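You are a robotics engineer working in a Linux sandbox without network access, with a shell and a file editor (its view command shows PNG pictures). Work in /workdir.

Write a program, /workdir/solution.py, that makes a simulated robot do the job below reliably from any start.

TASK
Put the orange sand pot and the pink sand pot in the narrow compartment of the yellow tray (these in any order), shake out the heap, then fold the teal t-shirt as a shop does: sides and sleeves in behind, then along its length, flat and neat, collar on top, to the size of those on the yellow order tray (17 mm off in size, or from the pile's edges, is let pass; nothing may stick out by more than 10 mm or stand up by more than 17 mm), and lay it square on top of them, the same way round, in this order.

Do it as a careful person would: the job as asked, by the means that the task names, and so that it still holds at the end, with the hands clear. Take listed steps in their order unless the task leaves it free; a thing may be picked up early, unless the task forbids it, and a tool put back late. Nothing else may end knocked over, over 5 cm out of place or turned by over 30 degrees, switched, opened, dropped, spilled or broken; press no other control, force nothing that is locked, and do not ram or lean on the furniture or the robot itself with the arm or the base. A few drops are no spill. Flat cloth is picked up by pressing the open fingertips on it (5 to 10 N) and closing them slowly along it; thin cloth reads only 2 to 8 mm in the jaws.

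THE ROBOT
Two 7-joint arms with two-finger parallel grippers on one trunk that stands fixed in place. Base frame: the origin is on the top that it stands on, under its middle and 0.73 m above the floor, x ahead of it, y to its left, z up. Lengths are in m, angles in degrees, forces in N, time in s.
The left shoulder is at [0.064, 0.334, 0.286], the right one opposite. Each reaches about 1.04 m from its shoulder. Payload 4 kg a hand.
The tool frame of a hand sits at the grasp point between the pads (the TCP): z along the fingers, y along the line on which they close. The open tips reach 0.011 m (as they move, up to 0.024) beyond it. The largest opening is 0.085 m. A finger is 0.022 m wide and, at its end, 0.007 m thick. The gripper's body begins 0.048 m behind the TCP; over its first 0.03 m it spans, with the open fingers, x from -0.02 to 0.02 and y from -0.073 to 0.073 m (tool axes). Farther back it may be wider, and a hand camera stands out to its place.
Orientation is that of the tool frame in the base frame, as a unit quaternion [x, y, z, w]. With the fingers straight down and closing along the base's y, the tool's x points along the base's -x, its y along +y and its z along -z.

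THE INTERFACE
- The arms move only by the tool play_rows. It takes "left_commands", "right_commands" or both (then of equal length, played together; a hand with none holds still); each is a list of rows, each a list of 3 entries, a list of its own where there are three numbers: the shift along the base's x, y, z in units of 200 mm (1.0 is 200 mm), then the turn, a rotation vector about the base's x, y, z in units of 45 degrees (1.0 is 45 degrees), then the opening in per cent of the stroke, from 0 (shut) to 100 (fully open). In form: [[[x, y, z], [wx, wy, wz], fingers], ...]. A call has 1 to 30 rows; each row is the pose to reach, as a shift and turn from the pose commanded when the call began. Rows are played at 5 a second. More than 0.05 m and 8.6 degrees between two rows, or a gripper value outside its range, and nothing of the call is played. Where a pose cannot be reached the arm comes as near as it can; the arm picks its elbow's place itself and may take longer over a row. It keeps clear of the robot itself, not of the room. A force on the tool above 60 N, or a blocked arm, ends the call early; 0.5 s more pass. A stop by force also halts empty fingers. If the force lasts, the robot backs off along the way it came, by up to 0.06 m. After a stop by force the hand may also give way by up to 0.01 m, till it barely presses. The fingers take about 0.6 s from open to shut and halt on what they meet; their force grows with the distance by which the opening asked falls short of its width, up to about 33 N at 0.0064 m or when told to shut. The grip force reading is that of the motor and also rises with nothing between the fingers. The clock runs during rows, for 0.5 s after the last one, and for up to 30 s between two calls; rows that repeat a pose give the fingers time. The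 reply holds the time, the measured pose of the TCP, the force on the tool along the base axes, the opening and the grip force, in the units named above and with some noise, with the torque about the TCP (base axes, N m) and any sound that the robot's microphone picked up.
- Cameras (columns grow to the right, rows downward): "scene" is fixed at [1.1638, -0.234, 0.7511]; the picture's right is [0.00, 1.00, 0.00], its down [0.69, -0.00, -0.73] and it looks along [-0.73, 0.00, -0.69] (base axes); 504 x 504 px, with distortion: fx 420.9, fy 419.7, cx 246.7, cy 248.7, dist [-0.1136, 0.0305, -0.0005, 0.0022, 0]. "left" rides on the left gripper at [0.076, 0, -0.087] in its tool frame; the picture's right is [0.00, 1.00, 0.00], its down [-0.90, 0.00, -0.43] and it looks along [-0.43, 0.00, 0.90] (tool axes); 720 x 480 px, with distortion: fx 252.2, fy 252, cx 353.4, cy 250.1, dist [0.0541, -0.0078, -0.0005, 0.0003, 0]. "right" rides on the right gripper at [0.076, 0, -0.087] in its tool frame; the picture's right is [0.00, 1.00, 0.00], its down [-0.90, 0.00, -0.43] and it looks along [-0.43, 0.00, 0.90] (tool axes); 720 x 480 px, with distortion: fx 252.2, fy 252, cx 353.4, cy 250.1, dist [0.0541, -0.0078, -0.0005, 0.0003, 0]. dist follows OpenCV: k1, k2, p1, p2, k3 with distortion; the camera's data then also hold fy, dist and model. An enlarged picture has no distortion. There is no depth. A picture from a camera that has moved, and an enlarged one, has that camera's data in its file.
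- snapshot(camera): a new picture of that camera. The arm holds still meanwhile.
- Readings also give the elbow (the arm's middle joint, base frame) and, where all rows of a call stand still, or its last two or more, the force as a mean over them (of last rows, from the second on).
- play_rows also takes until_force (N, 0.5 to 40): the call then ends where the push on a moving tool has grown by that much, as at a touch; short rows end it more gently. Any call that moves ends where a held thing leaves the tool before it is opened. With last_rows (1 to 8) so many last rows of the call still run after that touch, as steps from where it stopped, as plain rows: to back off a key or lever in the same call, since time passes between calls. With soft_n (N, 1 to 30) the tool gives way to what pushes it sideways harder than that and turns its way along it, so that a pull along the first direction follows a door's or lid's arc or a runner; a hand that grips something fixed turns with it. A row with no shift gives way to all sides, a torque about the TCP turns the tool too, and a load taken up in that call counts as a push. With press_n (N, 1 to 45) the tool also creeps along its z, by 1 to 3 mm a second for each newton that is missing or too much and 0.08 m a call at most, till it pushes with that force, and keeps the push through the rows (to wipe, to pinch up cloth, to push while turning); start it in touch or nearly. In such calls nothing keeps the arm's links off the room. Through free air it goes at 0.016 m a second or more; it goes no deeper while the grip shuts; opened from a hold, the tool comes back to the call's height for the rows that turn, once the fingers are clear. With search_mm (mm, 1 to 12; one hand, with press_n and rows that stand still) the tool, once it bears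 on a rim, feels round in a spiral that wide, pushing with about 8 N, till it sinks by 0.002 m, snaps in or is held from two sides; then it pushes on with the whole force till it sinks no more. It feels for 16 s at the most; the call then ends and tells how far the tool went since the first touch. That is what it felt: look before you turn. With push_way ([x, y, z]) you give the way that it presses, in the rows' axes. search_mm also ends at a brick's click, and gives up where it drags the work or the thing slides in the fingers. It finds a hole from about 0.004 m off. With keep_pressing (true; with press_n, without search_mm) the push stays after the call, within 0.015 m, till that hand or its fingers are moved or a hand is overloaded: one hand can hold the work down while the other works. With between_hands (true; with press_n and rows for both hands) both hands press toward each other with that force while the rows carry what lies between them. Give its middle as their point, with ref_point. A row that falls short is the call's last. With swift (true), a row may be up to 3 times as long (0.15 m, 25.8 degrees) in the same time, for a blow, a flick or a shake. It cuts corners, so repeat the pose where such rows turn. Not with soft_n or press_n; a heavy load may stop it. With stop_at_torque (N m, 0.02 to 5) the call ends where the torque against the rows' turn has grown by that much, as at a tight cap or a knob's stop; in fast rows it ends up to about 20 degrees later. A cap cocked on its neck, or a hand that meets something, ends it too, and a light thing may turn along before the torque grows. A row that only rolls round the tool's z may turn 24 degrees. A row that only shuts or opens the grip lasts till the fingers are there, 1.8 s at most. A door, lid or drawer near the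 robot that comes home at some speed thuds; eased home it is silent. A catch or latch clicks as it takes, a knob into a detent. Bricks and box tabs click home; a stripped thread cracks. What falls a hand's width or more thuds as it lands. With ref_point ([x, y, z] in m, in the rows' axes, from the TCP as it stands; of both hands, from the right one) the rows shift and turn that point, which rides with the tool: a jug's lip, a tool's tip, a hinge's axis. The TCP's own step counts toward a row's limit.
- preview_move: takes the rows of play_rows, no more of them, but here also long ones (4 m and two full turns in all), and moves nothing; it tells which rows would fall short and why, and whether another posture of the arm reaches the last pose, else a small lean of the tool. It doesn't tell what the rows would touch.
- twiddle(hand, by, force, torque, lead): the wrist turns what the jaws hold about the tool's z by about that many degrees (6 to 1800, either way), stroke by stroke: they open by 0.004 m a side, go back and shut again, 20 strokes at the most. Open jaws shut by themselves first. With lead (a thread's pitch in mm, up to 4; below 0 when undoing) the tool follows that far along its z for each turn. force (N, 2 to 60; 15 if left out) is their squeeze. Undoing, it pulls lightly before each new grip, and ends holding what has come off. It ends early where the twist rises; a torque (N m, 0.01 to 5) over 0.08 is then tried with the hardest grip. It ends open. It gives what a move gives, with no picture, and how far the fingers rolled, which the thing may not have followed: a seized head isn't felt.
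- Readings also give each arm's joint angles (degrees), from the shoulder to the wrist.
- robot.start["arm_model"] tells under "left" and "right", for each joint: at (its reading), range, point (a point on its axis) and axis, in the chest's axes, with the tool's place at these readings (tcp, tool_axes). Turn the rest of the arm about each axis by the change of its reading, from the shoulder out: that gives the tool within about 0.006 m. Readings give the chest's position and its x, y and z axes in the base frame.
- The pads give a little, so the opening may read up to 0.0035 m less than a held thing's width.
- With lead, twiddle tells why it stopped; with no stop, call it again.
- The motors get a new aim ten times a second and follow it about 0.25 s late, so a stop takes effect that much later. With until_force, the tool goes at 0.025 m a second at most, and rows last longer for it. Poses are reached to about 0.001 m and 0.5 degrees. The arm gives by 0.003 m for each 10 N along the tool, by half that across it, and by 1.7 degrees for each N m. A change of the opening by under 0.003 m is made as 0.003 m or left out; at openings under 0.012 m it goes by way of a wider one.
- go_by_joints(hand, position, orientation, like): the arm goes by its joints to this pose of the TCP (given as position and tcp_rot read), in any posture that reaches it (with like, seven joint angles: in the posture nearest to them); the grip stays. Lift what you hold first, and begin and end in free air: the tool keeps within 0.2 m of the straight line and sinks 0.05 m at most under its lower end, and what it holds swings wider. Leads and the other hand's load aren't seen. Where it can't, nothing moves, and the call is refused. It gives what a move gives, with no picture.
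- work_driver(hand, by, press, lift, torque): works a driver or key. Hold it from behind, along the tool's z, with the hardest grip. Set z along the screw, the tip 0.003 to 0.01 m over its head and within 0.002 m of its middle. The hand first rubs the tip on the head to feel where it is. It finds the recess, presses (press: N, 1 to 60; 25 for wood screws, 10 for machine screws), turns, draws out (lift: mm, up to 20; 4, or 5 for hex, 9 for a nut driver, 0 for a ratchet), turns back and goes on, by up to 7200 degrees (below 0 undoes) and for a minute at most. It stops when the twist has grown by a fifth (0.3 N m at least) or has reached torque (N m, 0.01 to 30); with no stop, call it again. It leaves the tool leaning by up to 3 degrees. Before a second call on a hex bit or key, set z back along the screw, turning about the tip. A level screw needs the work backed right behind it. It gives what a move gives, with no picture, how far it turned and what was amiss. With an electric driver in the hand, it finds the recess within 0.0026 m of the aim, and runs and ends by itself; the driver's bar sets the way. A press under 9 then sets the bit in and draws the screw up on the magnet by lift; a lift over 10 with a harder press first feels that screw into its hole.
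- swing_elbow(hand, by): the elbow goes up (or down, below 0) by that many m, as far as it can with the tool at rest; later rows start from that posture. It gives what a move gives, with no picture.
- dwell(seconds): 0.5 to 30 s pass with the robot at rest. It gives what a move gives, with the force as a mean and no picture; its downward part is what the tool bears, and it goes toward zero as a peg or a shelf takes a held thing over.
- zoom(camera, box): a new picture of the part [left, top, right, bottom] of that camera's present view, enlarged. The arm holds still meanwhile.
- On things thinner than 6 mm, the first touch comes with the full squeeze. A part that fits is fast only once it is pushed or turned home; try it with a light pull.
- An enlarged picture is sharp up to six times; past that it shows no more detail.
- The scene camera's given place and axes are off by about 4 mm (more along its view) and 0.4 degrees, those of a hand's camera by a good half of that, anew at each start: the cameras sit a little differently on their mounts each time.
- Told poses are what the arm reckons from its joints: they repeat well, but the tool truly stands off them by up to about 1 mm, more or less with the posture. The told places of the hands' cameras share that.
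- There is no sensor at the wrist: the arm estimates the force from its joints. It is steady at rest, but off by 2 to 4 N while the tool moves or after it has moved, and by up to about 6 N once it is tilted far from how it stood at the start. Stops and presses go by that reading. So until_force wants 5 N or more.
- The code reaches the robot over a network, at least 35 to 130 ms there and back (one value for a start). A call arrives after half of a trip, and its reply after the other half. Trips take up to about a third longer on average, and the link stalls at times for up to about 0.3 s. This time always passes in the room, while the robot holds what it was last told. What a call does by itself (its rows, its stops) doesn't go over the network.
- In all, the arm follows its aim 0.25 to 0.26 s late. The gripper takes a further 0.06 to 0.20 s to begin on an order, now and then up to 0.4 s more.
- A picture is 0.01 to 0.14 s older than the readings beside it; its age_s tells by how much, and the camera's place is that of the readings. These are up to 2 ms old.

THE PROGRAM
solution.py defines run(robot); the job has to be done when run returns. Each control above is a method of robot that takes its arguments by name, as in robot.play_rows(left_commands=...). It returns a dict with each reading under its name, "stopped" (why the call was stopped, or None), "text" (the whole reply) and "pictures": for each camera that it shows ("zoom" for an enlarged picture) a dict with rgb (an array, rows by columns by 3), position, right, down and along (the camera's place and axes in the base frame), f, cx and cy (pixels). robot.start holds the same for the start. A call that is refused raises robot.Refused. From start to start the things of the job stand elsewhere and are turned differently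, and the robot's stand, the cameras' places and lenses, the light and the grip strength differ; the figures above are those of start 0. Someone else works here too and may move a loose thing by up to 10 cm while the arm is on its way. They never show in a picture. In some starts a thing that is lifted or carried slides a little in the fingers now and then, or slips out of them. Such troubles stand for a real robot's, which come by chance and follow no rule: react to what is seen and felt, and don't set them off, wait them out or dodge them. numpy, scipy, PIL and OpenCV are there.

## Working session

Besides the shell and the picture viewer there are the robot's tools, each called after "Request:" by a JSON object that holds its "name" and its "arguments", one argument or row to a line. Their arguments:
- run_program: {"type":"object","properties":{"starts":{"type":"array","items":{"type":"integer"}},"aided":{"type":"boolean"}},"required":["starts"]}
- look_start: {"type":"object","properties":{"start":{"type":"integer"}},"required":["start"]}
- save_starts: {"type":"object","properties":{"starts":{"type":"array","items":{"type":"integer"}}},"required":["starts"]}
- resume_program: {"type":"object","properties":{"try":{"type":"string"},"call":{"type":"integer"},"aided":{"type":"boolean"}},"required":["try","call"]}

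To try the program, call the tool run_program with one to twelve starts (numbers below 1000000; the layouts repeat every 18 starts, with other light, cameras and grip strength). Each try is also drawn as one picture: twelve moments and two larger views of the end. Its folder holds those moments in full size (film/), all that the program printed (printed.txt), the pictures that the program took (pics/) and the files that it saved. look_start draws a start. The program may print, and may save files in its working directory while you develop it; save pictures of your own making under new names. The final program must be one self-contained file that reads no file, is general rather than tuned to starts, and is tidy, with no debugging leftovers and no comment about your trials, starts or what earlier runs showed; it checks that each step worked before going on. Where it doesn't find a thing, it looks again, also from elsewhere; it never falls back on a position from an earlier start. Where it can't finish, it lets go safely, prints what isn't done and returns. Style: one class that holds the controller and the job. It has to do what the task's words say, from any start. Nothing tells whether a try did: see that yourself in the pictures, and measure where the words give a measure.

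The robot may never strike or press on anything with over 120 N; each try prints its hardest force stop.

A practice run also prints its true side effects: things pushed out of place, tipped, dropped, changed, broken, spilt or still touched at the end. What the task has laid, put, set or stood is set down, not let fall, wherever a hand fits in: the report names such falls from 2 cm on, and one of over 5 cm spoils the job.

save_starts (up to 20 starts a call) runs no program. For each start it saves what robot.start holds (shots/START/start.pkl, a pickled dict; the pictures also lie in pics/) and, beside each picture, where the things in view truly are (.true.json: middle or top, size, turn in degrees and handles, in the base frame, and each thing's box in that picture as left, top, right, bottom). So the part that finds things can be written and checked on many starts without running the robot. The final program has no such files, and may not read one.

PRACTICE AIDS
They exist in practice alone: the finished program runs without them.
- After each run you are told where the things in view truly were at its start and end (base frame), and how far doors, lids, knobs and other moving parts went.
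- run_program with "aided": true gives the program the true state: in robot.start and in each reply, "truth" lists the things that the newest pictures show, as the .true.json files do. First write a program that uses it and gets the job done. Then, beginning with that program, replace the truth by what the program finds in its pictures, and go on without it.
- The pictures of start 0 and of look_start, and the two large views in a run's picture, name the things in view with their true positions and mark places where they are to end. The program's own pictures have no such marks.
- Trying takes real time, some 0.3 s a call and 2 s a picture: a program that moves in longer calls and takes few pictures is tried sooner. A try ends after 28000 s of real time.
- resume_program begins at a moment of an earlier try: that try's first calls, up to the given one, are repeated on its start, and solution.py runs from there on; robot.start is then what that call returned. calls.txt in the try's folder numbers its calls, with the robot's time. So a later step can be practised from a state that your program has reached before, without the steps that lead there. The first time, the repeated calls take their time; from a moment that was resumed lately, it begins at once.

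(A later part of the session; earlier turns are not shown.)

```bash
cd /workdir/dev && cat fold1.py ids.py devx.py dry.py
```

```text
    # ---------------------------------------------------------------- folding

    def end_of(self, shirt, origin, way):
        """How far the cloth reaches from origin along way."""
        local = (shirt.points - origin) / way
        near = local.real[np.abs(local.imag) < 0.006]
        return near.max() if len(near) else 0.0

    def tuck(self, shirt, fit, side, half, slip, zigzag=False):
        down = np.exp(1j * fit[2])
        out = 1j * down * side
        middle = self.unfolded(fit, LENGTH / 2) + out * (half - 0.012)
        ends = [middle + way * (self.end_of(shirt, middle, way) - inset) + 0.012 * out for way, inset in ((-down, 0.024), (down, 0.02))]
        far = 'left' if out.imag > 0 else 'right'
        hands = (far, OTHER[far]) if ends[0].real > ends[1].real else (OTHER[far], far)
        spots = {hand: dict(at=at, yaw=(degrees(out) + 180) % 180 + 90, inward=way) for hand, at, way in zip(hands, ends, (down, -down))}
        if not self.pinch(spots):
            return False
        def leg(inside, z, tilt=0):
            return {hand: dict(at=spot['at'] - out * inside - spot['inward'] * self.V['taut'] / 2, z=z,
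                               lean=-out * tilt * (hand == far)) for hand, spot in spots.items()}
        tilt = self.V['tilt']
        if zigzag:
            width = 2 * half - 0.004 - RIDGE
            self.move(leg(0.02, 0.05), leg(0.16, 0.36), rest=1)
            self.state('hung')
            self.move(leg(0.22, 0.33), leg(0.33, 0.25), leg(0.40, width + 0.01), leg(0.34, width), leg(0.34 - width + 0.065, 0.05, tilt / 2),
                      leg(0.34 - width + 0.012, 0.035, tilt), leg(0.34 - width, 0.01, tilt), step=0.035)
        else:
            self.move(leg(0.02, 0.04), leg(0.19, 0.175), rest=1)
            self.state('hung')
            self.move(leg(0.075, 0.052, tilt / 2), leg(RIDGE + 0.01 - slip, 0.036, tilt), leg(RIDGE - slip, 0.009, tilt), step=0.03)
        self.state('tucked')
        self.release(*SIDE)
        return True

    def fold_sides(self, shirt, fit):
        half = self.pile.size.imag / 2 - 0.003
        first = int(np.sign(np.cos(fit[2])))
        if self.V['fold'] == 'Z':
            self.tuck(shirt, fit, first, half, 0, zigzag=True)
            return
        roll = self.V['roll']
        self.tuck(shirt, fit, first, half - roll / 2, 0.05)
        shirt = self.survey('side1')
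        fit = self.refit(shirt, fit, first)
        self.tuck(shirt, fit, -first, half, roll)

    def refit(self, shirt, fit, folded):
        """The fit of the shirt after one side has gone under."""
        down = np.exp(1j * fit[2])
        best = None
        small = shirt.mask
        def score(q):
            n = 1j * np.exp(1j * q[2]) * folded
            drawn = self.silhouette([q[0], q[1], q[2], np.angle(n), q[3], q[0], q[1]], small.shape, CELL)
            return cv2.countNonZero(drawn & small) / cv2.countNonZero(drawn | small)
        q = np.array([fit[0], fit[1] + 0.03, fit[2], 0.09]); best = score(q)
        ways = [np.array(w) for w in ([1, 0, 0, 0], [0, 1, 0, 0], [0, 0, 4, 0], [0, 0, 0, 1], [0, 1, 0, -1])]
        for step in (0.015, 0.006, 0.002):
            before = 0
            while best > before:
                before = best
                for w in ways:
                    for t in (q + step * w, q - step * w):
                        s = score(t)
                        if s > best: q, best = t, s
        self.log('refit', best, q)
        return q[:3]

    def fold_onto_pile(self, shirt, fit):
        down = np.exp(1j * fit[2])
        local = (shirt.points - shirt.points.mean()) / down
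        rows = np.arange(-0.1, 0.15, 0.01)
        edges = np.array([[f(local.imag[np.abs(local.real - d) < 0.005]) for f in (np.min, np.max)] for d in rows])
        slope, offset = np.polyfit(rows, edges.mean(1), 1)
        origin = shirt.points.mean() + 1j * down * offset
        down *= unit(1 + 1j * slope)
        local = (shirt.points - origin) / down
        top, bottom = local.real.min(), local.real.max()
        length = self.pile.size.real
        crease = max(top + length - 0.004, (top + bottom) / 2 + 0.005)
        band = local.imag[np.abs(local.real - crease) < 0.01]
        self.log('strip', bottom - top, 'widths', np.round(edges[::4, 1] - edges[::4, 0], 3), 'crease', crease - top)
        middle = origin + down * complex(crease, (band.min() + band.max()) / 2)
        span = band.max() - band.min() - 0.036
        axis = 1j * down * np.sign(down.real)
        turn = self.pile.collar / -down
        if degrees(turn) > 0:
            yaws = {'left': degrees(axis), 'right': degrees(axis)}
        else:
            yaws = {'left': degrees(axis) + 180, 'right': degrees(axis) + 180}
        apart = self.V['apart']
        spots = {hand: dict(at=middle + side * axis * span / 2, yaw=yaws[hand], lean=-side * axis * apart, inward=-side * axis)
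                 for hand, side in SIDE.items()}
        if not self.pinch(spots, 0.004):
            return False
        span += 0.004
        hang = crease - top - RIDGE
        level = self.pile.top
        leans = {hand: spot['lean'] for hand, spot in spots.items()}
        legs = [self.pair(middle - down * 0.01, axis * span, 0.05, yaw=yaws, lean=leans),
                self.pair(middle - down * 0.07, axis * span, hang + 0.03, yaw=yaws, lean=leans)]
        way = -self.pile.collar
        slip = self.V['slip']
        end = self.pile.at + way * (length / 2 - RIDGE)
        touch = end - way * (hang + slip)
        yaws = {hand: yaw + degrees(turn) for hand, yaw in yaws.items()}
        leans = {hand: lean * turn for hand, lean in leans.items()}
        halfway = {hand: lean / np.sqrt(turn) for hand, lean in leans.items()}
        leans['right'] += 24 * self.pile.collar
        leans['left'] += self.V['lx'] * (degrees(turn) > 0)
        half = self.swing(0.47 + 0.02j, axis * span * np.sqrt(turn), level + hang + 0.05, {h: y - degrees(turn) / 2 for h, y in yaws.items()},
                          halfway, start=legs[-1])
        axis *= turn * span
        self.move(*legs, *half, *self.swing(touch - way * 0.03, axis, level + hang + 0.035, yaws, leans, start=half[-1]), rest=2)
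        self.state('over pile')
        self.side_view(self.pile.at, 0.15, 0.22)
        legs = [self.pair(touch + way * (on + slip * min(1, 3 * on / hang)), axis, level + 0.012 + z, lean=leans) for on, z in self.laying_curve(hang)]
        self.move(*legs, self.pair(end, axis, level + 0.014, lean=leans), step=0.03)
        self.state('laid')
        self.side_view(self.pile.at, 0.06, 0.17)
        self.release(*SIDE)
        return True
IDS = {(0.52, -0.274): 0, (0.499, -0.229): 1, (0.507, -0.277): 2, (0.491, -0.239): 3, (0.517, -0.236): 4, (0.506, -0.22): 5, (0.518, -0.224): 6, (0.5, -0.242): 7, (0.523, -0.281): 8, (0.502, -0.249): 9, (0.504, -0.277): 10, (0.512, -0.262): 11, (0.513, -0.247): 12, (0.496, -0.266): 13, (0.5, -0.237): 14, (0.496, -0.276): 15, (0.5, -0.282): 16, (0.522, -0.239): 17}


import time, json
class Dev(Job):
    def __init__(self, robot):
        super().__init__(robot)
        self.t0 = time.time(); self.file = open('log.txt', 'w'); self.n = 0
        self.truth = robot.start.get('truth')
    def log(self, *a):
        print(f'[{self.now["t"]:.1f} {time.time()-self.t0:.0f}s]', *a, file=self.file, flush=True)
    def say(self, *a):
        self.log(*a); print(*a, flush=True)
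    def fmt(self, h):
        p = self.pose(h)
        return f"{h[0]} ({p[0].real:.3f},{p[0].imag:.3f},{p[1].real:.4f}) yaw {p[2].real:.0f} lean ({p[3].real:.0f},{p[3].imag:.0f}) gap {self.now[h+'_finger_gap']} F {self.now[h+'_wrist_force']} q {[round(a) for a in self.now[h+'_joint angles']]} el {np.round(self.now[h+'_elbow'],2).tolist()}"
    def state(self, tag):
        for h in SIDE: self.log(' ', tag, self.fmt(h))
    def move(self, *legs, **kw):
        ok = super().move(*legs, **kw)
        hands = [h for h in SIDE if any(h in l for l in legs)]
        if not ok and 'press_n' not in kw or self.now['stopped']:
            self.log('!! SHORT', self.now['stopped'], {h: {k: np.round(v, 3) for k, v in legs[-1].get(h, {}).items()} for h in hands}, self.now['text'][:300].replace('\n', ' '))
        for h in hands: self.log('    ', 'press' if 'press_n' in kw else 'move', self.fmt(h))
        return ok
    def thing(self, name):
        for x in self.truth or []:
            if x['name'] == name: return x
    def picture(self, hand):
        c = self.robot.start['pictures'][hand]
        real = self.robot
        class Spy:
            start = real.start
            def zoom(s, **k):
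                r = real.zoom(**k); self.truth = r.get('truth'); return r
        self.robot = Spy()
        try: p = super().picture(hand)
        finally: self.robot = real
        t = self.thing('teal t-shirt')
        if t: self.log('truth', {k: t[k] for k in ('own_corners', 'neck', 'lies_open', 'top_z')})
        return p
    def save(self, tag, view, crop=True):
        self.n += 1
        im = np.clip(view, 0, 255).astype(np.uint8)
        if crop: im = im[45:345, 70:430]
        im = np.ascontiguousarray(im[:, :, ::-1]); cv2.putText(im, tag, (3, 14), 0, 0.45, (255, 255, 255), 1)
        cv2.imwrite(f'v{self.n:02d}.png', im)
    def note(self, shirt, flatness, flat, score, folded):
        t = self.thing('teal t-shirt') or {}
        self.log('fit', round(flatness, 3), np.round(flat, 3), round(score, 3), np.round(folded, 3), 'face', shirt.face_up)
        im = shirt.view.copy()
        s = self.silhouette(flat if flatness > max(0.75, score - 0.05) else folded, MAP_SHAPE, CELL)
        if score > 0.7: cv2.drawContours(im, cv2.findContours(s, 0, 1)[0], -1, (255, 0, 0), 1)
        self.save(f"{flatness:.2f} {score:.2f} open {t.get('lies_open')} top {t.get('top_z')}", im)
    def tip_spot(self, shirt, tip):
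        spot = super().tip_spot(shirt, tip)
        im = shirt.view.copy(); cv2.circle(im, tuple(cells(spot['at']).astype(int).tolist()), 4, (255, 0, 0), -1)
        self.save('tip', im)
        return spot
    def hang_and_lay(self, spots, span, edge):
        self.log('pass', edge, [np.round(s['at'], 3) for s in spots], span)
        super().hang_and_lay(spots, span, edge)
    def print_faces_ahead(self):
        r = super().print_faces_ahead(); self.log('print ahead', r)
        self.save(f'hang {r}', self.hanging, False)
        return r
    def survey(self, tag):
        self.look('right', 0.36 - 0.06j, 0.40)
        shirt = self.see_shirt(at=0.36 + 0.04j)
        t = self.thing('teal t-shirt') or {}
        self.save(f"{tag} open {t.get('lies_open')} top {t.get('top_z')}", shirt.view)
        return shirt
    def side_view(self, at, z, r):
        p = self.robot.start['pictures']['scene']
        d = np.array([at.real, at.imag, z]) - p['position']; k = d @ p['along']
        u = p['cx'] + p['f'] * (d @ p['right']) / k; v = p['cy'] + p['f'] * (d @ p['down']) / k; r = p['f'] * r / k
        self.robot.zoom(camera='scene', box=[int(max(0, u - r)), int(max(0, v - r)), int(min(504, u + r)), int(min(504, v + r))])
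    def true_pile(self):
        N = [t for t in self.robot.start['truth'] if t['name'].startswith('narrow')][0]
        v = 1j * np.exp(1j * np.radians(N['yaw']))
        self.pile = SimpleNamespace(at=complex(*N['top'][:2]) + 0.178 * v, collar=v, size=0.229 + 0.189j, top=0.046)
        self.near = 0.135

class Dry(Dev):
    def holds(self, *hands): return all(self.grip[h] < 1 for h in hands)
    def move(self, *legs, **kw):
        kw.pop('press_n', None)
        legs = [{h: (dict(w, z=max(np.real(w['z']), self.floor)) if isinstance(w, dict) and 'z' in w else w) for h, w in l.items()} for l in legs]
        return super().move(*legs, **kw)
    def fake(self, mask, face=True):
        view = np.full(MAP_SHAPE + (3,), 100, np.float32); view[mask > 0] = (50, 120, 118)
        return SimpleNamespace(view=view, mask=mask, seen=np.ones_like(mask), points=places(cv2.findNonZero(mask)), face_up=face)
    def see_shirt(self, hand='right', at=0.36 + 0j):
        self.look(hand, at)
        return self.queue.pop(0)
    def print_faces_ahead(self): return self.faces.pop(0)
    def script(self, k):
        Z = lambda: np.zeros(MAP_SHAPE, np.uint8)
        heap = self.fake(self.paint(Z(), np.array([.35 - .11j, .28 - .06j, .135 - .23j, .184 - .26j, .3 - .22j]), 1))
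        bundle = lambda s: self.fake(self.paint(Z(), np.array([.37 + .27j * s, .43, .39 - .22j * s, .33 - .1j * s]), 1))
        m = 1 if k % 2 else -1
        ss = self.fake(self.silhouette([.355, 0, 0, np.pi, 0, .25, 0], MAP_SHAPE, CELL))
        A, B = 0.128 - 0.235j * m, 0.42 + 0.145j * m
        r = unit(1j / (B - A)); r *= np.sign(((0 - A) * r).real); c = 0.255 + (LENGTH / 2 - (A + B) / 2) * r
        d = self.fake(self.silhouette([c.real, c.imag, np.angle(r), np.pi, 0, .255, 0], MAP_SHAPE, CELL))
        flat = lambda P, y=0: self.fake(self.silhouette([.355, y, np.pi if P else 0], MAP_SHAPE, CELL))
        self.queue = [heap, bundle(1)] + ([bundle(-1)] if self.V['trails'] == 2 else [])
        P = k % 4 < 2
        self.faces = [k % 3 == 0]
        if k % 6 < 3:
            self.queue += [d, flat(not self.faces[0])]; self.faces.append(P)
        else:
            self.queue += [ss, flat(self.faces[0])]; self.faces.append(not P)
        self.queue.append(flat(P, -0.02))
        strip = self.fake(self.paint(Z(), np.array([.137 - .08j, .137 + .11j, .572 + .11j, .572 - .08j]), 1))
        one = self.fake(self.silhouette([.355, 0.03, np.pi if P else 0, np.pi / 2, 0.09, .355, 0.03], MAP_SHAPE, CELL))
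        self.queue += [strip] if self.V['fold'] == 'Z' else [one, strip]

def variant(me):
    return dict(rounds=6, passes=2, trails=1 + (me % 4 == 3), across=[0.105, 0.13][me % 2], perp=me % 6 in (1, 5),
                fold='Z' if me % 4 == 1 else 'T', roll=[0, 0, 0.03, 0.0][me % 4], taut=0.008, tilt=[0, 30, 30][me % 3], apart=6, lx=[10, 22][me % 2], slip=0.02)

def run(robot, floor=0.125):
    s = Dry(robot); s.floor = floor
    me = IDS[tuple(s.thing('orange sand pot')['centre'][:2])]
    s.V = variant(me); s.log(me, s.V)
    s.true_pile(); s.script(me)
    s.home()
    s.look('right', 0.69 - 0.16j, 0.40, 10)
    s.look('right', s.pile.at, 0.26, 12)
    for n in ('orange', 'pink'):
        c = [t for t in robot.start['truth'] if t['name'].startswith(n)][0]['centre']
        s.move({'right': dict(at=complex(*c[:2]), z=0.13, yaw=90 if n == 'pink' else 180, grip=100)}); s.picture('right')
    shirt, fit = s.spread()
    s.fold_sides(shirt, fit)
    shirt = s.survey('sides')
    s.fold_onto_pile(shirt, fit)
    s.say('done')
```

Request:
{"name": "run_program", "arguments": {
  "starts": [0,1,2,3,4,5,6,7,8,9,10,11],
  "aided": true
}}

```text
start 0: the program ran to its end; ended at 161 s after 89 calls; force stops 0; side effects: none; picture: runs/007_start0/film.png
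truly, at the start (base frame, m): orange sand pot middle [0.52, -0.274, 0.022], turned -11.0 degrees; narrow compartment of the yellow tray top [0.73, -0.289, 0.004], turned -13.0 degrees; pink sand pot middle [0.506, -0.153, 0.022], turned -1.0 degrees; teal t-shirt middle [0.235, -0.159, 0.032], its own corners (two of the hem, then the upper outer ends) [[0.239, -0.238, 0.001], [0.23, -0.166, 0.001], [0.333, -0.11, 0.001], [0.158, -0.214, 0.001]], the middle of its top edge [0.257, -0.075, 0.005], 20% lying open
truly, at the end (base frame, m): orange sand pot middle [0.52, -0.274, 0.022], turned -11.0 degrees; narrow compartment of the yellow tray top [0.73, -0.289, 0.004], turned -13.0 degrees; pink sand pot middle [0.506, -0.153, 0.022], turned -1.0 degrees; teal t-shirt middle [0.235, -0.159, 0.032], its own corners (two of the hem, then the upper outer ends) [[0.239, -0.238, 0.001], [0.23, -0.166, 0.001], [0.333, -0.11, 0.001], [0.158, -0.214, 0.001]], the middle of its top edge [0.257, -0.075, 0.005], 20% lying open; folded teal t-shirt middle [0.772, -0.116, 0.035], turned -13.0 degrees; yellow order tray middle [0.761, -0.157, 0.008], turned -13.0 degrees; folded teal t-shirt middle [0.77, -0.117, 0.014], turned -14.0 degrees; batik mat middle [0.692, 0.18, 0.024], its own corners [[0.651, 0.261, 0.001], [0.789, 0.179, 0.003], [0.74, 0.238, 0.024], [0.624, 0.122, 0.001]], 22% lying open
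done

start 1: the program ran to its end; ended at 150 s after 77 calls; force stops 0; side effects: none; picture: runs/007_start1/film.png
truly, at the start (base frame, m): orange sand pot middle [0.499, -0.229, 0.022], turned -12.0 degrees; narrow compartment of the yellow tray top [0.701, -0.303, 0.004], turned -7.0 degrees; pink sand pot middle [0.51, -0.14, 0.022], turned -14.0 degrees; teal t-shirt middle [0.235, -0.159, 0.032], its own corners (two of the hem, then the upper outer ends) [[0.239, -0.238, 0.001], [0.23, -0.166, 0.001], [0.333, -0.11, 0.001], [0.158, -0.214, 0.001]], the middle of its top edge [0.257, -0.075, 0.005], 20% lying open; batik mat middle [0.692, 0.18, 0.024], its own corners [[0.651, 0.261, 0.001], [0.789, 0.179, 0.003], [0.74, 0.238, 0.024], [0.624, 0.122, 0.001]], 22% lying open; folded teal t-shirt middle [0.723, -0.126, 0.035], turned -6.0 degrees; folded teal t-shirt middle [0.721, -0.128, 0.014], turned -7.0 degrees; yellow order tray middle [0.717, -0.168, 0.008], turned -7.0 degrees
truly, at the end (base frame, m): orange sand pot middle [0.499, -0.229, 0.022], turned -12.0 degrees; narrow compartment of the yellow tray top [0.701, -0.303, 0.004], turned -7.0 degrees; pink sand pot middle [0.51, -0.14, 0.022], turned -14.0 degrees; teal t-shirt middle [0.235, -0.159, 0.032], its own corners (two of the hem, then the upper outer ends) [[0.239, -0.238, 0.001], [0.23, -0.166, 0.001], [0.333, -0.11, 0.001], [0.158, -0.214, 0.001]], the middle of its top edge [0.257, -0.075, 0.005], 20% lying open; folded teal t-shirt middle [0.723, -0.126, 0.035], turned -6.0 degrees; yellow order tray middle [0.717, -0.168, 0.008], turned -7.0 degrees; folded teal t-shirt middle [0.721, -0.128, 0.014], turned -7.0 degrees
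done

start 2: the program ran to its end; ended at 164 s after 89 calls; force stops 0; side effects: none; picture: runs/007_start2/film.png
truly, at the start (base frame, m): orange sand pot middle [0.507, -0.277, 0.022], turned -36.0 degrees; narrow compartment of the yellow tray top [0.732, -0.273, 0.004], turned -7.0 degrees; pink sand pot middle [0.52, -0.151, 0.022], turned -4.0 degrees; teal t-shirt middle [0.253, -0.165, 0.032], its own corners (two of the hem, then the upper outer ends) [[0.249, -0.086, 0.001], [0.258, -0.158, 0.001], [0.155, -0.214, 0.001], [0.33, -0.11, 0.001]], the middle of its top edge [0.231, -0.249, 0.005], 20% lying open
truly, at the end (base frame, m): orange sand pot middle [0.507, -0.277, 0.022], turned -36.0 degrees; narrow compartment of the yellow tray top [0.732, -0.273, 0.004], turned -7.0 degrees; pink sand pot middle [0.52, -0.151, 0.022], turned -4.0 degrees; teal t-shirt middle [0.253, -0.165, 0.032], its own corners (two of the hem, then the upper outer ends) [[0.249, -0.086, 0.001], [0.258, -0.158, 0.001], [0.155, -0.214, 0.001], [0.33, -0.11, 0.001]], the middle of its top edge [0.231, -0.249, 0.005], 20% lying open; folded teal t-shirt middle [0.755, -0.096, 0.035], turned -7.0 degrees; folded teal t-shirt middle [0.753, -0.098, 0.014], turned -8.0 degrees; yellow order tray middle [0.749, -0.138, 0.008], turned -7.0 degrees; batik mat middle [0.692, 0.181, 0.024], its own corners [[0.651, 0.261, 0.001], [0.789, 0.179, 0.003], [0.74, 0.238, 0.024], [0.624, 0.122, 0.001]], 22% lying open
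done

start 3: the program ran to its end; ended at 147 s after 93 calls; force stops 2, the hardest at 60 N; side effects: none; picture: runs/007_start3/film.png
truly, at the start (base frame, m): orange sand pot middle [0.491, -0.239, 0.022], turned -24.0 degrees; narrow compartment of the yellow tray top [0.712, -0.307, 0.004], turned -4.0 degrees; pink sand pot middle [0.506, -0.142, 0.022], turned 4.0 degrees; teal t-shirt middle [0.253, -0.165, 0.032], its own corners (two of the hem, then the upper outer ends) [[0.249, -0.086, 0.001], [0.258, -0.158, 0.001], [0.155, -0.214, 0.001], [0.33, -0.11, 0.001]], the middle of its top edge [0.231, -0.249, 0.005], 20% lying open; folded teal t-shirt middle [0.726, -0.13, 0.035], turned -4.0 degrees; folded teal t-shirt middle [0.724, -0.131, 0.014], turned -5.0 degrees; batik mat middle [0.692, 0.18, 0.024], its own corners [[0.651, 0.261, 0.001], [0.789, 0.179, 0.003], [0.74, 0.238, 0.024], [0.624, 0.122, 0.001]], 22% lying open; yellow order tray middle [0.722, -0.172, 0.008], turned -4.0 degrees
truly, at the end (base frame, m): orange sand pot middle [0.491, -0.239, 0.022], turned -24.0 degrees; narrow compartment of the yellow tray top [0.712, -0.307, 0.004], turned -4.0 degrees; pink sand pot middle [0.506, -0.142, 0.022], turned 4.0 degrees; teal t-shirt middle [0.253, -0.165, 0.032], its own corners (two of the hem, then the upper outer ends) [[0.249, -0.086, 0.001], [0.258, -0.158, 0.001], [0.155, -0.214, 0.001], [0.33, -0.11, 0.001]], the middle of its top edge [0.231, -0.249, 0.005], 20% lying open; batik mat middle [0.692, 0.18, 0.024], its own corners [[0.651, 0.261, 0.001], [0.789, 0.179, 0.003], [0.74, 0.238, 0.024], [0.624, 0.122, 0.001]], 22% lying open; folded teal t-shirt middle [0.726, -0.13, 0.035],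 turned -4.0 degrees; folded teal t-shirt middle [0.724, -0.131, 0.014], turned -5.0 degrees; yellow order tray middle [0.722, -0.172, 0.008], turned -4.0 degrees
done

start 4: the program ran to its end; ended at 170 s after 89 calls; force stops 0; side effects: none; picture: runs/007_start4/film.png
truly, at the start (base frame, m): orange sand pot middle [0.517, -0.236, 0.022], turned 35.0 degrees; narrow compartment of the yellow tray top [0.741, -0.287, 0.004], turned 3.0 degrees; pink sand pot middle [0.516, -0.164, 0.022], turned -3.0 degrees; teal t-shirt middle [0.235, -0.159, 0.032], its own corners (two of the hem, then the upper outer ends) [[0.239, -0.238, 0.001], [0.23, -0.166, 0.001], [0.333, -0.11, 0.001], [0.158, -0.214, 0.001]], the middle of its top edge [0.257, -0.075, 0.005], 20% lying open; batik mat middle [0.692, 0.18, 0.024], its own corners [[0.651, 0.261, 0.001], [0.789, 0.179, 0.003], [0.74, 0.238, 0.024], [0.624, 0.122, 0.001]], 22% lying open
truly, at the end (base frame, m): orange sand pot middle [0.517, -0.236, 0.022], turned 35.0 degrees; narrow compartment of the yellow tray top [0.741, -0.287, 0.004], turned 3.0 degrees; pink sand pot middle [0.516, -0.164, 0.022], turned -3.0 degrees; teal t-shirt middle [0.235, -0.159, 0.032], its own corners (two of the hem, then the upper outer ends) [[0.239, -0.238, 0.001], [0.23, -0.166, 0.001], [0.333, -0.11, 0.001], [0.158, -0.214, 0.001]], the middle of its top edge [0.257, -0.075, 0.005], 20% lying open; folded teal t-shirt middle [0.732, -0.109, 0.035], turned 4.0 degrees; yellow order tray middle [0.733, -0.152, 0.008], turned 3.0 degrees; folded teal t-shirt middle [0.73, -0.111, 0.014], turned 3.0 degrees; batik mat middle [0.692, 0.18, 0.024], its own corners [[0.651, 0.261, 0.001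], [0.789, 0.179, 0.003], [0.74, 0.238, 0.024], [0.624, 0.122, 0.001]], 22% lying open
done

start 5: the program ran to its end; ended at 144 s after 77 calls; force stops 0; side effects: none; picture: runs/007_start5/film.png
truly, at the start (base frame, m): orange sand pot middle [0.506, -0.22, 0.022], turned -5.0 degrees; narrow compartment of the yellow tray top [0.727, -0.294, 0.004], turned -5.0 degrees; pink sand pot middle [0.517, -0.121, 0.022], turned -5.0 degrees; teal t-shirt middle [0.235, -0.159, 0.032], its own corners (two of the hem, then the upper outer ends) [[0.239, -0.238, 0.001], [0.23, -0.166, 0.001], [0.333, -0.11, 0.001], [0.158, -0.214, 0.001]], the middle of its top edge [0.257, -0.075, 0.005], 20% lying open
truly, at the end (base frame, m): orange sand pot middle [0.506, -0.22, 0.022], turned -5.0 degrees; narrow compartment of the yellow tray top [0.727, -0.294, 0.004], turned -5.0 degrees; pink sand pot middle [0.517, -0.121, 0.022], turned -5.0 degrees; teal t-shirt middle [0.235, -0.159, 0.032], its own corners (two of the hem, then the upper outer ends) [[0.239, -0.238, 0.001], [0.23, -0.166, 0.001], [0.333, -0.11, 0.001], [0.158, -0.214, 0.001]], the middle of its top edge [0.257, -0.075, 0.005], 20% lying open; folded teal t-shirt middle [0.743, -0.117, 0.035], turned -5.0 degrees; yellow order tray middle [0.739, -0.159, 0.008], turned -5.0 degrees; folded teal t-shirt middle [0.742, -0.119, 0.014], turned -5.0 degrees
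done

start 6: the program ran to its end; ended at 156 s after 89 calls; force stops 0; side effects: none; picture: runs/007_start6/film.png
truly, at the start (base frame, m): orange sand pot middle [0.518, -0.224, 0.022], turned -27.0 degrees; narrow compartment of the yellow tray top [0.772, -0.28, 0.004], turned 0.0 degrees; pink sand pot middle [0.519, -0.147, 0.022], turned 0.0 degrees; teal t-shirt middle [0.235, -0.159, 0.032], its own corners (two of the hem, then the upper outer ends) [[0.239, -0.238, 0.001], [0.23, -0.166, 0.001], [0.333, -0.11, 0.001], [0.158, -0.214, 0.001]], the middle of its top edge [0.257, -0.075, 0.005], 20% lying open
truly, at the end (base frame, m): orange sand pot middle [0.518, -0.224, 0.022], turned -27.0 degrees; narrow compartment of the yellow tray top [0.772, -0.28, 0.004], turned 0.0 degrees; pink sand pot middle [0.519, -0.147, 0.022], turned 0.0 degrees; teal t-shirt middle [0.235, -0.159, 0.032], its own corners (two of the hem, then the upper outer ends) [[0.239, -0.238, 0.001], [0.23, -0.166, 0.001], [0.333, -0.11, 0.001], [0.158, -0.214, 0.001]], the middle of its top edge [0.257, -0.075, 0.005], 20% lying open; folded teal t-shirt middle [0.773, -0.102, 0.035], turned 0.0 degrees; folded teal t-shirt middle [0.771, -0.103, 0.014], turned -1.0 degrees; yellow order tray middle [0.772, -0.144, 0.008], turned 0.0 degrees; batik mat middle [0.692, 0.18, 0.024], its own corners [[0.651, 0.261, 0.001], [0.789, 0.179, 0.003], [0.74, 0.238, 0.024], [0.624, 0.122, 0.001]], 22% lying open
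done

start 7: the program ran to its end; ended at 181 s after 99 calls; force stops 0; side effects: none; picture: runs/007_start7/film.png
truly, at the start (base frame, m): orange sand pot middle [0.5, -0.242, 0.022], turned 15.0 degrees; narrow compartment of the yellow tray top [0.692, -0.302, 0.004], turned 2.0 degrees; pink sand pot middle [0.51, -0.123, 0.022], turned 4.0 degrees; teal t-shirt middle [0.253, -0.165, 0.032], its own corners (two of the hem, then the upper outer ends) [[0.249, -0.086, 0.001], [0.258, -0.158, 0.001], [0.155, -0.214, 0.001], [0.33, -0.11, 0.001]], the middle of its top edge [0.231, -0.249, 0.005], 20% lying open; folded teal t-shirt middle [0.685, -0.124, 0.035], turned 3.0 degrees; folded teal t-shirt middle [0.684, -0.126, 0.014], turned 2.0 degrees
truly, at the end (base frame, m): orange sand pot middle [0.5, -0.242, 0.022], turned 15.0 degrees; narrow compartment of the yellow tray top [0.692, -0.302, 0.004], turned 2.0 degrees; pink sand pot middle [0.51, -0.123, 0.022], turned 4.0 degrees; teal t-shirt middle [0.253, -0.165, 0.032], its own corners (two of the hem, then the upper outer ends) [[0.249, -0.086, 0.001], [0.258, -0.158, 0.001], [0.155, -0.214, 0.001], [0.33, -0.11, 0.001]], the middle of its top edge [0.231, -0.249, 0.005], 20% lying open; folded teal t-shirt middle [0.685, -0.124, 0.035], turned 3.0 degrees; folded teal t-shirt middle [0.684, -0.126, 0.014], turned 2.0 degrees; yellow order tray middle [0.686, -0.167, 0.008], turned 2.0 degrees; batik mat middle [0.692, 0.18, 0.024], its own corners [[0.651, 0.261, 0.001], [0.789, 0.179, 0.003], [0.74, 0.238, 0.024], [0.624, 0.122, 0.001]], 22% lying open
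done

start 8: the program ran to its end; ended at 166 s after 89 calls; force stops 0; side effects: none; picture: runs/007_start8/film.png
truly, at the start (base frame, m): orange sand pot middle [0.523, -0.281, 0.022], turned 10.0 degrees; narrow compartment of the yellow tray top [0.753, -0.312, 0.004], turned 3.0 degrees; pink sand pot middle [0.523, -0.173, 0.022], turned 0.0 degrees; teal t-shirt middle [0.253, -0.165, 0.032], its own corners (two of the hem, then the upper outer ends) [[0.249, -0.086, 0.001], [0.258, -0.158, 0.001], [0.155, -0.214, 0.001], [0.33, -0.11, 0.001]], the middle of its top edge [0.231, -0.249, 0.005], 20% lying open; folded teal t-shirt middle [0.744, -0.134, 0.035], turned 4.0 degrees; folded teal t-shirt middle [0.742, -0.136, 0.014], turned 3.0 degrees; yellow order tray middle [0.745, -0.177, 0.008], turned 3.0 degrees; batik mat middle [0.692, 0.181, 0.024], its own corners [[0.651, 0.261, 0.001], [0.789, 0.179, 0.003], [0.74, 0.238, 0.024], [0.624, 0.122, 0.001]], 22% lying open
truly, at the end (base frame, m): orange sand pot middle [0.523, -0.281, 0.022], turned 10.0 degrees; narrow compartment of the yellow tray top [0.753, -0.312, 0.004], turned 3.0 degrees; pink sand pot middle [0.523, -0.173, 0.022], turned 0.0 degrees; teal t-shirt middle [0.253, -0.165, 0.032], its own corners (two of the hem, then the upper outer ends) [[0.249, -0.086, 0.001], [0.258, -0.158, 0.001], [0.155, -0.214, 0.001], [0.33, -0.11, 0.001]], the middle of its top edge [0.231, -0.249, 0.005], 20% lying open; folded teal t-shirt middle [0.744, -0.134, 0.035], turned 4.0 degrees; yellow order tray middle [0.745, -0.177, 0.008], turned 3.0 degrees; folded teal t-shirt middle [0.742, -0.136, 0.014], turned 3.0 degrees
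done

start 9: the program ran to its end; ended at 139 s after 77 calls; force stops 0; side effects: none; picture: runs/007_start9/film.png
truly, at the start (base frame, m): orange sand pot middle [0.502, -0.249, 0.022], turned -30.0 degrees; narrow compartment of the yellow tray top [0.688, -0.276, 0.004], turned -8.0 degrees; pink sand pot middle [0.516, -0.137, 0.022], turned 5.0 degrees; teal t-shirt middle [0.253, -0.165, 0.032], its own corners (two of the hem, then the upper outer ends) [[0.249, -0.086, 0.001], [0.258, -0.158, 0.001], [0.155, -0.214, 0.001], [0.33, -0.11, 0.001]], the middle of its top edge [0.231, -0.249, 0.005], 20% lying open; folded teal t-shirt middle [0.715, -0.1, 0.035], turned -8.0 degrees; batik mat middle [0.692, 0.18, 0.024], its own corners [[0.651, 0.261, 0.001], [0.789, 0.179, 0.003], [0.74, 0.238, 0.024], [0.624, 0.122, 0.001]], 22% lying open; folded teal t-shirt middle [0.713, -0.101, 0.014], turned -9.0 degrees
truly, at the end (base frame, m): orange sand pot middle [0.502, -0.249, 0.022], turned -30.0 degrees; narrow compartment of the yellow tray top [0.688, -0.276, 0.004], turned -8.0 degrees; pink sand pot middle [0.516, -0.137, 0.022], turned 5.0 degrees; teal t-shirt middle [0.253, -0.165, 0.032], its own corners (two of the hem, then the upper outer ends) [[0.249, -0.086, 0.001], [0.258, -0.158, 0.001], [0.155, -0.214, 0.001], [0.33, -0.11, 0.001]], the middle of its top edge [0.231, -0.249, 0.005], 20% lying open; folded teal t-shirt middle [0.715, -0.1, 0.035], turned -8.0 degrees; yellow order tray middle [0.708, -0.142, 0.008], turned -8.0 degrees; folded teal t-shirt middle [0.713, -0.101, 0.014], turned -9.0 degrees; batik mat middle [0.692, 0.18, 0.024], its own corners [[0.651, 0.261, 0.001], [0.789, 0.179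, 0.003], [0.74, 0.238, 0.024], [0.624, 0.122, 0.001]], 22% lying open
done

start 10: the program ran to its end; ended at 161 s after 89 calls; force stops 0; side effects: none; picture: runs/007_start10/film.png
truly, at the start (base frame, m): orange sand pot middle [0.504, -0.277, 0.022], turned 10.0 degrees; narrow compartment of the yellow tray top [0.739, -0.291, 0.004], turned 5.0 degrees; pink sand pot middle [0.515, -0.171, 0.022], turned 4.0 degrees; teal t-shirt middle [0.253, -0.165, 0.032], its own corners (two of the hem, then the upper outer ends) [[0.249, -0.086, 0.001], [0.258, -0.158, 0.001], [0.155, -0.214, 0.001], [0.33, -0.11, 0.001]], the middle of its top edge [0.231, -0.249, 0.005], 20% lying open; folded teal t-shirt middle [0.724, -0.114, 0.035], turned 5.0 degrees
truly, at the end (base frame, m): orange sand pot middle [0.504, -0.277, 0.022], turned 10.0 degrees; narrow compartment of the yellow tray top [0.739, -0.291, 0.004], turned 5.0 degrees; pink sand pot middle [0.515, -0.171, 0.022], turned 4.0 degrees; teal t-shirt middle [0.253, -0.165, 0.032], its own corners (two of the hem, then the upper outer ends) [[0.249, -0.086, 0.001], [0.258, -0.158, 0.001], [0.155, -0.214, 0.001], [0.33, -0.11, 0.001]], the middle of its top edge [0.231, -0.249, 0.005], 20% lying open; folded teal t-shirt middle [0.724, -0.114, 0.035], turned 5.0 degrees; folded teal t-shirt middle [0.723, -0.116, 0.014], turned 5.0 degrees; yellow order tray middle [0.727, -0.156, 0.008], turned 5.0 degrees; batik mat middle [0.692, 0.181, 0.024], its own corners [[0.651, 0.261, 0.001], [0.789, 0.179, 0.003], [0.74, 0.238, 0.024], [0.624, 0.122, 0.001]], 22% lying open
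done

start 11: the program ran to its end; ended at 175 s after 99 calls; force stops 0; side effects: none; picture: runs/007_start11/film.png
truly, at the start (base frame, m): orange sand pot middle [0.512, -0.262, 0.022], turned 16.0 degrees; narrow compartment of the yellow tray top [0.709, -0.304, 0.004], turned -6.0 degrees; pink sand pot middle [0.516, -0.125, 0.022], turned 26.0 degrees; teal t-shirt middle [0.235, -0.159, 0.032], its own corners (two of the hem, then the upper outer ends) [[0.239, -0.238, 0.001], [0.23, -0.166, 0.001], [0.333, -0.11, 0.001], [0.158, -0.214, 0.001]], the middle of its top edge [0.257, -0.075, 0.005], 20% lying open; folded teal t-shirt middle [0.729, -0.127, 0.035], turned -6.0 degrees; batik mat middle [0.692, 0.18, 0.024], its own corners [[0.651, 0.261, 0.001], [0.789, 0.179, 0.003], [0.74, 0.238, 0.024], [0.624, 0.122, 0.001]], 22% lying open
truly, at the end (base frame, m): orange sand pot middle [0.512, -0.262, 0.022], turned 16.0 degrees; narrow compartment of the yellow tray top [0.709, -0.304, 0.004], turned -6.0 degrees; pink sand pot middle [0.516, -0.125, 0.022], turned 26.0 degrees; teal t-shirt middle [0.235, -0.159, 0.032], its own corners (two of the hem, then the upper outer ends) [[0.239, -0.238, 0.001], [0.23, -0.166, 0.001], [0.333, -0.11, 0.001], [0.158, -0.214, 0.001]], the middle of its top edge [0.257, -0.075, 0.005], 20% lying open; folded teal t-shirt middle [0.729, -0.127, 0.035], turned -6.0 degrees; folded teal t-shirt middle [0.728, -0.129, 0.014], turned -7.0 degrees; yellow order tray middle [0.724, -0.169, 0.008], turned -6.0 degrees; batik mat middle [0.692, 0.18, 0.024], its own corners [[0.651, 0.261, 0.001], [0.789, 0.179, 0.003], [0.74, 0.238, 0.024], [0.624, 0.122, 0.001]], 22% lying open
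done
```

```bash
cd /workdir/runs; for k in 0 1 2 3 4 5 6 7 8 9 10 11; do echo "== $k"; grep -n -A3 '!!' 007_start$k/log.txt | cut -c1-420; done
```

```text
== 0
== 1
== 2
== 3
113:[124.0 281s] !! SHORT None {'left': {'at': np.complex128(0.556-0.12j), 'z': np.float64(0.175), 'lean': np.complex128(0j)}, 'right': {'at': np.complex128(0.172-0.116j), 'z': np.float64(0.175), 'lean': np.complex128(0j)}} t: 124.0 left_position: [0.5578, 0.0546, 0.1493] left_tcp_rot: [1.0, -0.003, -0.001, 0.001] left_wrist_force: [-2.3, -0.1, 0.8] left_ft_torque: [0.0, -0.09, -0.13] left_finger_gap: 0.0 left_grasp_
114-[124.0 281s]      move l (0.558,0.055,0.1253) yaw 180 lean (-0,-0) gap 0.0 F [-2.3, -0.1, 0.8] q [175, -70, 93, 74, 70, 93, -70] el [0.45, 0.35, 0.44]
115-[124.0 281s]      move r (0.174,0.054,0.1251) yaw 180 lean (-0,-0) gap 0.0 F [1.5, 0.6, -0.1] q [47, 29, -37, 107, 22, 51, -95] el [0.2, -0.19, 0.66]
116-[124.0 281s]   hung l (0.558,0.055,0.1253) yaw 180 lean (-0,-0) gap 0.0 F [-2.3, -0.1, 0.8] q [175, -70, 93, 74, 70, 93, -70] el [0.45, 0.35, 0.44]
--
118:[124.8 283s] !! SHORT None {'left': {'at': np.complex128(0.558+0.103j), 'z': np.float64(0.125), 'lean': np.complex128(0j)}, 'right': {'at': np.complex128(0.174+0.107j), 'z': np.float64(0.125), 'lean': np.complex128(0j)}} t: 124.8 left_position: [0.5575, 0.0531, 0.1489] left_tcp_rot: [1.0, -0.003, 0.0, 0.0] left_wrist_force: [-0.6, -0.2, 0.1] left_ft_torque: [0.05, 0.06, -0.16] left_finger_gap: 0.0 left_grasp_forc
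119-[124.8 283s]      move l (0.557,0.053,0.1249) yaw 180 lean (0,0) gap 0.0 F [-0.6, -0.2, 0.1] q [176, -70, 93, 74, 70, 93, -70] el [0.45, 0.35, 0.44]
120-[124.8 283s]      move r (0.174,0.026,0.1249) yaw 180 lean (0,0) gap 0.0 F [1.8, -0.3, -1.5] q [44, 26, -38, 113, 21, 48, -94] el [0.19, -0.21, 0.67]
121-[124.8 283s]   tucked l (0.557,0.053,0.1249) yaw 180 lean (0,0) gap 0.0 F [-0.6, -0.2, 0.1] q [176, -70, 93, 74, 70, 93, -70] el [0.45, 0.35, 0.44]
--
125:[127.1 288s] !! SHORT None {'left': {'at': np.complex128(0.557+0.053j), 'z': np.float64(0.215), 'lean': np.complex128(0j)}, 'right': {'at': np.complex128(0.174+0.026j), 'z': np.float64(0.215), 'lean': np.complex128(0.115+0.114j)}} t: 127.1 left_position: [0.5581, 0.0541, 0.1632] left_tcp_rot: [1.0, -0.003, 0.001, 0.002] left_wrist_force: [-0.1, 1.0, -0.2] left_ft_torque: [-0.07, 0.27, -0.06] left_finger_gap: 0.03
126-[127.1 288s]      move l (0.558,0.054,0.1392) yaw 180 lean (0,-0) gap 0.034 F [-0.1, 1.0, -0.2] q [175, -70, 91, 74, 70, 95, -69] el [0.45, 0.35, 0.44]
127-[127.1 288s]      move r (0.174,0.027,0.1703) yaw 180 lean (0,0) gap 0.034 F [3.0, -0.4, -0.8] q [42, 22, -40, 109, 17, 56, -90] el [0.18, -0.23, 0.68]
128:[128.5 291s] !! SHORT stopped in row 5 (left hand): the arm was blocked (forearm on something outside); the commanded pose is now the measured one {'left': {'at': np.complex128(0.4+0.34j), 'z': np.float64(0.2)}, 'right': {'at': np.complex128(0.36-0.06j), 'z': np.float64(0.4), 'yaw': np.int64(180), 'lean': np.float64(0.0), 'grip': np.int64(100)}} t: 128.5 left_position: [0.5042, 0.1439, 0.1826] left_tcp_rot: [1.0,
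129-[128.5 291s]      move l (0.504,0.144,0.1586) yaw 179 lean (1,-0) gap 0.034 F [-1.0, 0.5, -1.1] q [160, -65, 85, 93, 66, 93, -74] el [0.42, 0.45, 0.47]
130-[128.5 291s]      move r (0.236,-0.002,0.2466) yaw 180 lean (-0,0) gap 0.0664 F [1.9, -0.4, -0.7] q [28, 16, -43, 100, 11, 69, -74] el [0.16, -0.29, 0.69]
131-[128.5 294s] truth {'own_corners': [[0.249, -0.086, 0.001], [0.258, -0.158, 0.001], [0.155, -0.214, 0.001], [0.33, -0.11, 0.001]], 'neck': [0.231, -0.249, 0.005], 'lies_open': 0.2, 'top_z': 0.111}
132:[129.4 296s] !! SHORT stopped in row 2 (left hand): the arm was blocked; the commanded pose is now the measured one {'left': {'at': np.complex128(0.4+0.34j), 'z': np.float64(0.2)}, 'right': {'at': np.complex128(0.365+0.04j), 'z': np.float64(0.43), 'yaw': np.int64(180), 'lean': np.float64(0.0), 'grip': np.int64(100)}} t: 129.4 left_position: [0.4997, 0.1432, 0.1824] left_tcp_rot: [1.0, -0.016, 0.003, 0.002] left_w
133-[129.4 296s]      move l (0.500,0.143,0.1584) yaw 178 lean (0,-0) gap 0.034 F [-0.9, 0.2, -1.9] q [160, -65, 85, 93, 65, 93, -74] el [0.42, 0.45, 0.47]
134-[129.4 296s]      move r (0.238,-0.001,0.2513) yaw 180 lean (-0,0) gap 0.0851 F [1.8, 0.5, -0.6] q [28, 16, -42, 99, 11, 70, -73] el [0.16, -0.29, 0.69]
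135-[129.4 298s] truth {'own_corners': [[0.249, -0.086, 0.001], [0.258, -0.158, 0.001], [0.155, -0.214, 0.001], [0.33, -0.11, 0.001]], 'neck': [0.231, -0.249, 0.005], 'lies_open': 0.2, 'top_z': 0.111}
--
137:[131.8 302s] !! SHORT stopped in row 6 (left hand): the force on the tool passed its limit at 60 N (the readings are from after the stop) (hand on the other arm); the commanded pose is now the measured one {'left': {'at': np.complex128(0.176-0.061j), 'yaw': np.float64(179.885), 'inward': np.complex128(1-0.002j), 'z': np.float64(0.125), 'grip': np.int64(40)}, 'right': {'at': np.complex128(0.554-0.062j), 'yaw': np.
138-[131.8 302s]      move l (0.387,0.064,0.1325) yaw 183 lean (-5,-1) gap 0.034 F [0.4, -1.4, -1.1] q [170, -55, 97, 103, 52, 76, -88] el [0.4, 0.38, 0.53]
139-[131.8 302s]      move r (0.376,-0.029,0.1918) yaw 186 lean (3,3) gap 0.0563 F [0.2, -0.9, -0.8] q [17, 24, -37, 100, 18, 58, -54] el [0.22, -0.29, 0.67]
140:[133.0 305s] !! SHORT stopped in row 3 (right hand): the force on the tool passed its limit at 60 N (the readings are from after the stop) (hand on the other arm); the commanded pose is now the measured one {'left': {'at': np.complex128(0.176-0.061j), 'yaw': np.float64(179.885), 'inward': np.complex128(1-0.002j), 'z': np.float64(0.125), 'grip': np.int64(40)}, 'right': {'at': np.complex128(0.554-0.062j), 'yaw': np
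141-[133.0 305s]      move l (0.392,0.053,0.1209) yaw 187 lean (-3,-3) gap 0.034 F [-0.2, 0.1, -0.8] q [170, -58, 95, 104, 56, 75, -95] el [0.41, 0.38, 0.51]
142-[133.0 305s]      move r (0.389,-0.035,0.1837) yaw 189 lean (3,5) gap 0.0344 F [1.4, 0.9, 0.6] q [13, 25, -39, 100, 17, 55, -48] el [0.23, -0.3, 0.67]
143:[134.2 307s] !! SHORT stopped in row 4 (left hand): the arm was blocked (upper arm on something outside); the commanded pose is now the measured one {'left': {'at': np.complex128(0.4+0.34j), 'z': np.float64(0.2)}, 'right': {'at': np.complex128(0.36-0.06j), 'z': np.float64(0.4), 'yaw': np.int64(180), 'lean': np.float64(0.0), 'grip': np.int64(100)}} t: 134.2 left_position: [0.3921, 0.1285, 0.1667] left_tcp_rot: [0.
144-[134.2 307s]      move l (0.392,0.128,0.1427) yaw 185 lean (-1,-2) gap 0.034 F [-0.3, -0.7, 0.5] q [158, -55, 89, 111, 55, 77, -91] el [0.38, 0.45, 0.53]
145-[134.2 307s]      move r (0.381,-0.042,0.2454) yaw 186 lean (2,3) gap 0.0632 F [3.2, 0.3, -0.2] q [13, 21, -39, 94, 13, 67, -48] el [0.2, -0.31, 0.68]
146-[134.2 309s] truth {'own_corners': [[0.249, -0.086, 0.001], [0.258, -0.158, 0.001], [0.155, -0.214, 0.001], [0.33, -0.11, 0.001]], 'neck': [0.231, -0.249, 0.005], 'lies_open': 0.2, 'top_z': 0.111}
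147:[135.1 310s] !! SHORT stopped in row 2 (left hand): the arm was blocked (upper arm on something outside); the commanded pose is now the measured one {'left': {'at': np.complex128(0.4+0.34j), 'z': np.float64(0.2)}, 'right': {'at': np.complex128(0.365+0.04j), 'z': np.float64(0.43), 'yaw': np.int64(180), 'lean': np.float64(0.0), 'grip': np.int64(100)}} t: 135.1 left_position: [0.3887, 0.1276, 0.1686] left_tcp_rot: [
148-[135.1 310s]      move l (0.388,0.127,0.1446) yaw 184 lean (-1,-2) gap 0.034 F [-0.9, -0.5, -1.8] q [158, -55, 89, 112, 55, 77, -90] el [0.38, 0.45, 0.54]
149-[135.1 310s]      move r (0.380,-0.039,0.2500) yaw 186 lean (2,3) gap 0.0851 F [1.0, 1.6, 1.8] q [13, 21, -38, 93, 13, 68, -48] el [0.2, -0.3, 0.68]
150-[135.1 312s] truth {'own_corners': [[0.249, -0.086, 0.001], [0.258, -0.158, 0.001], [0.155, -0.214, 0.001], [0.33, -0.11, 0.001]], 'neck': [0.231, -0.249, 0.005], 'lies_open': 0.2, 'top_z': 0.111}
--
160:[144.3 333s] !! SHORT None {'left': {'at': np.complex128(0.814+0.025j), 'z': np.float64(0.289), 'yaw': np.float64(176.0), 'lean': np.complex128(-5.985+0.419j)}, 'right': {'at': np.complex128(0.657+0.036j), 'z': np.float64(0.289), 'yaw': np.float64(176.0), 'lean': np.complex128(7.66+23.523j)}} t: 144.3 left_position: [0.5402, 0.076, 0.3276] left_tcp_rot: [0.933, 0.356, -0.051, 0.022] left_wrist_force: [-0.6, 0.4, 
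161-[144.3 333s]      move l (0.538,0.074,0.3037) yaw 222 lean (-5,-4) gap 0.0 F [-0.6, 0.4, -0.3] q [175, -51, 100, 56, 45, 103, -96] el [0.38, 0.34, 0.56]
162-[144.3 333s]      move r (0.441,-0.026,0.3024) yaw 217 lean (5,7) gap 0.0 F [2.2, 0.1, 0.3] q [5, 25, -50, 80, 19, 75, -17] el [0.24, -0.32, 0.67]
163-[144.3 333s]   over pile l (0.538,0.074,0.3037) yaw 222 lean (-5,-4) gap 0.0 F [-0.6, 0.4, -0.3] q [175, -51, 100, 56, 45, 103, -96] el [0.38, 0.34, 0.56]
--
165:[145.2 336s] !! SHORT None {'left': {'at': np.complex128(0.796-0.232j), 'z': np.float64(0.125), 'lean': np.complex128(-5.985+0.419j)}, 'right': {'at': np.complex128(0.639-0.221j), 'z': np.float64(0.125), 'lean': np.complex128(7.66+23.523j)}} t: 145.2 left_position: [0.5518, 0.074, 0.3264] left_tcp_rot: [0.932, 0.359, -0.039, 0.032] left_wrist_force: [-0.1, -0.1, -1.4] left_ft_torque: [-0.15, 0.17, 0.0] left_finge
166-[145.2 336s]      move l (0.551,0.072,0.3025) yaw 222 lean (-3,-5) gap 0.0 F [-0.1, -0.1, -1.4] q [175, -53, 96, 56, 50, 103, -97] el [0.39, 0.35, 0.54]
167-[145.2 336s]      move r (0.463,-0.023,0.2992) yaw 217 lean (5,8) gap 0.0 F [1.5, 1.2, 0.7] q [5, 27, -49, 78, 20, 74, -16] el [0.25, -0.32, 0.66]
168-[145.2 336s]   laid l (0.551,0.072,0.3025) yaw 222 lean (-3,-5) gap 0.0 F [-0.1, -0.1, -1.4] q [175, -53, 96, 56, 50, 103, -97] el [0.39, 0.35, 0.54]
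--
172:[147.2 343s] !! SHORT None {'left': {'at': np.complex128(0.556+0.08j), 'z': np.float64(0.393), 'lean': np.complex128(-2.853-5.03j)}, 'right': {'at': np.complex128(0.454-0.036j), 'z': np.float64(0.389), 'lean': np.complex128(5.199+8.291j)}} t: 147.2 left_position: [0.553, 0.0751, 0.3332] left_tcp_rot: [0.932, 0.359, -0.039, 0.033] left_wrist_force: [-0.7, -0.6, -1.2] left_ft_torque: [0.07, 0.0, 0.0] left_finger_ga
173-[147.2 343s]      move l (0.552,0.073,0.3093) yaw 222 lean (-3,-5) gap 0.034 F [-0.7, -0.6, -1.2] q [176, -53, 96, 54, 50, 104, -97] el [0.39, 0.34, 0.55]
174-[147.2 343s]      move r (0.458,-0.029,0.3443) yaw 217 lean (5,8) gap 0.034 F [2.8, 0.5, -0.9] q [3, 25, -51, 73, 18, 80, -14] el [0.24, -0.33, 0.67]
175-[147.2 343s] done
== 4
== 5
== 6
== 7
== 8
== 9
== 10
== 11
```

```bash
cd /workdir/runs; ls 007_start0 007_start0/pics; cat ../shots/0/pics/*right.true.json | head -120
```

```text
007_start0:
calls.txt
film
film.png
log.txt
pics
printed.txt
solution.py
v01.png
v02.png
v03.png
v04.png
v05.png
v06.png
v07.png
v08.png

007_start0/pics:
000_left.json
000_left.png
000_right.json
000_right.png
000_scene.json
000_scene.png
005_zoom.json
005_zoom.png
007_zoom.json
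007_zoom.png
010_zoom.json
010_zoom.png
013_zoom.json
013_zoom.png
015_zoom.json
015_zoom.png
027_zoom.json
027_zoom.png
042_zoom.json
042_zoom.png
057_zoom.json
057_zoom.png
071_zoom.json
071_zoom.png
083_zoom.json
083_zoom.png
086_zoom.json
086_zoom.png
098_zoom.json
098_zoom.png
100_zoom.json
100_zoom.png
108_zoom.json
108_zoom.png
110_zoom.json
110_zoom.png
{"time_s": 0.0, "things": [{"name": "orange sand pot", "centre": [0.52, -0.274, 0.022], "size": [0.044, 0.044, 0.044], "yaw": -11.0, "tilt": 0, "foot_top_z": [0.0, 0.044], "box": [437, 213, 472, 245]}, {"name": "narrow compartment of the yellow tray", "top": [0.73, -0.289, 0.004], "size": [0.216, 0.078], "yaw": -13.0}, {"name": "pink sand pot", "centre": [0.506, -0.153, 0.022], "size": [0.044, 0.044, 0.044], "yaw": -1.0, "tilt": 0, "foot_top_z": [0.0, 0.044], "box": [510, 204, 556, 238]}, {"name": "teal t-shirt", "centre": [0.235, -0.159, 0.032], "corners": [[0.352, -0.112, 0.008], [0.279, -0.061, 0.002], [0.135, -0.23, 0.004], [0.184, -0.26, 0.004]], "top_z": 0.111, "own_corners": [[0.239, -0.238, 0.001], [0.23, -0.166, 0.001], [0.333, -0.11, 0.001], [0.158, -0.214, 0.001]], "lies_open": 0.2, "neck": [0.257, -0.075, 0.005], "box": [502, -13, 696, 112]}]}
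```

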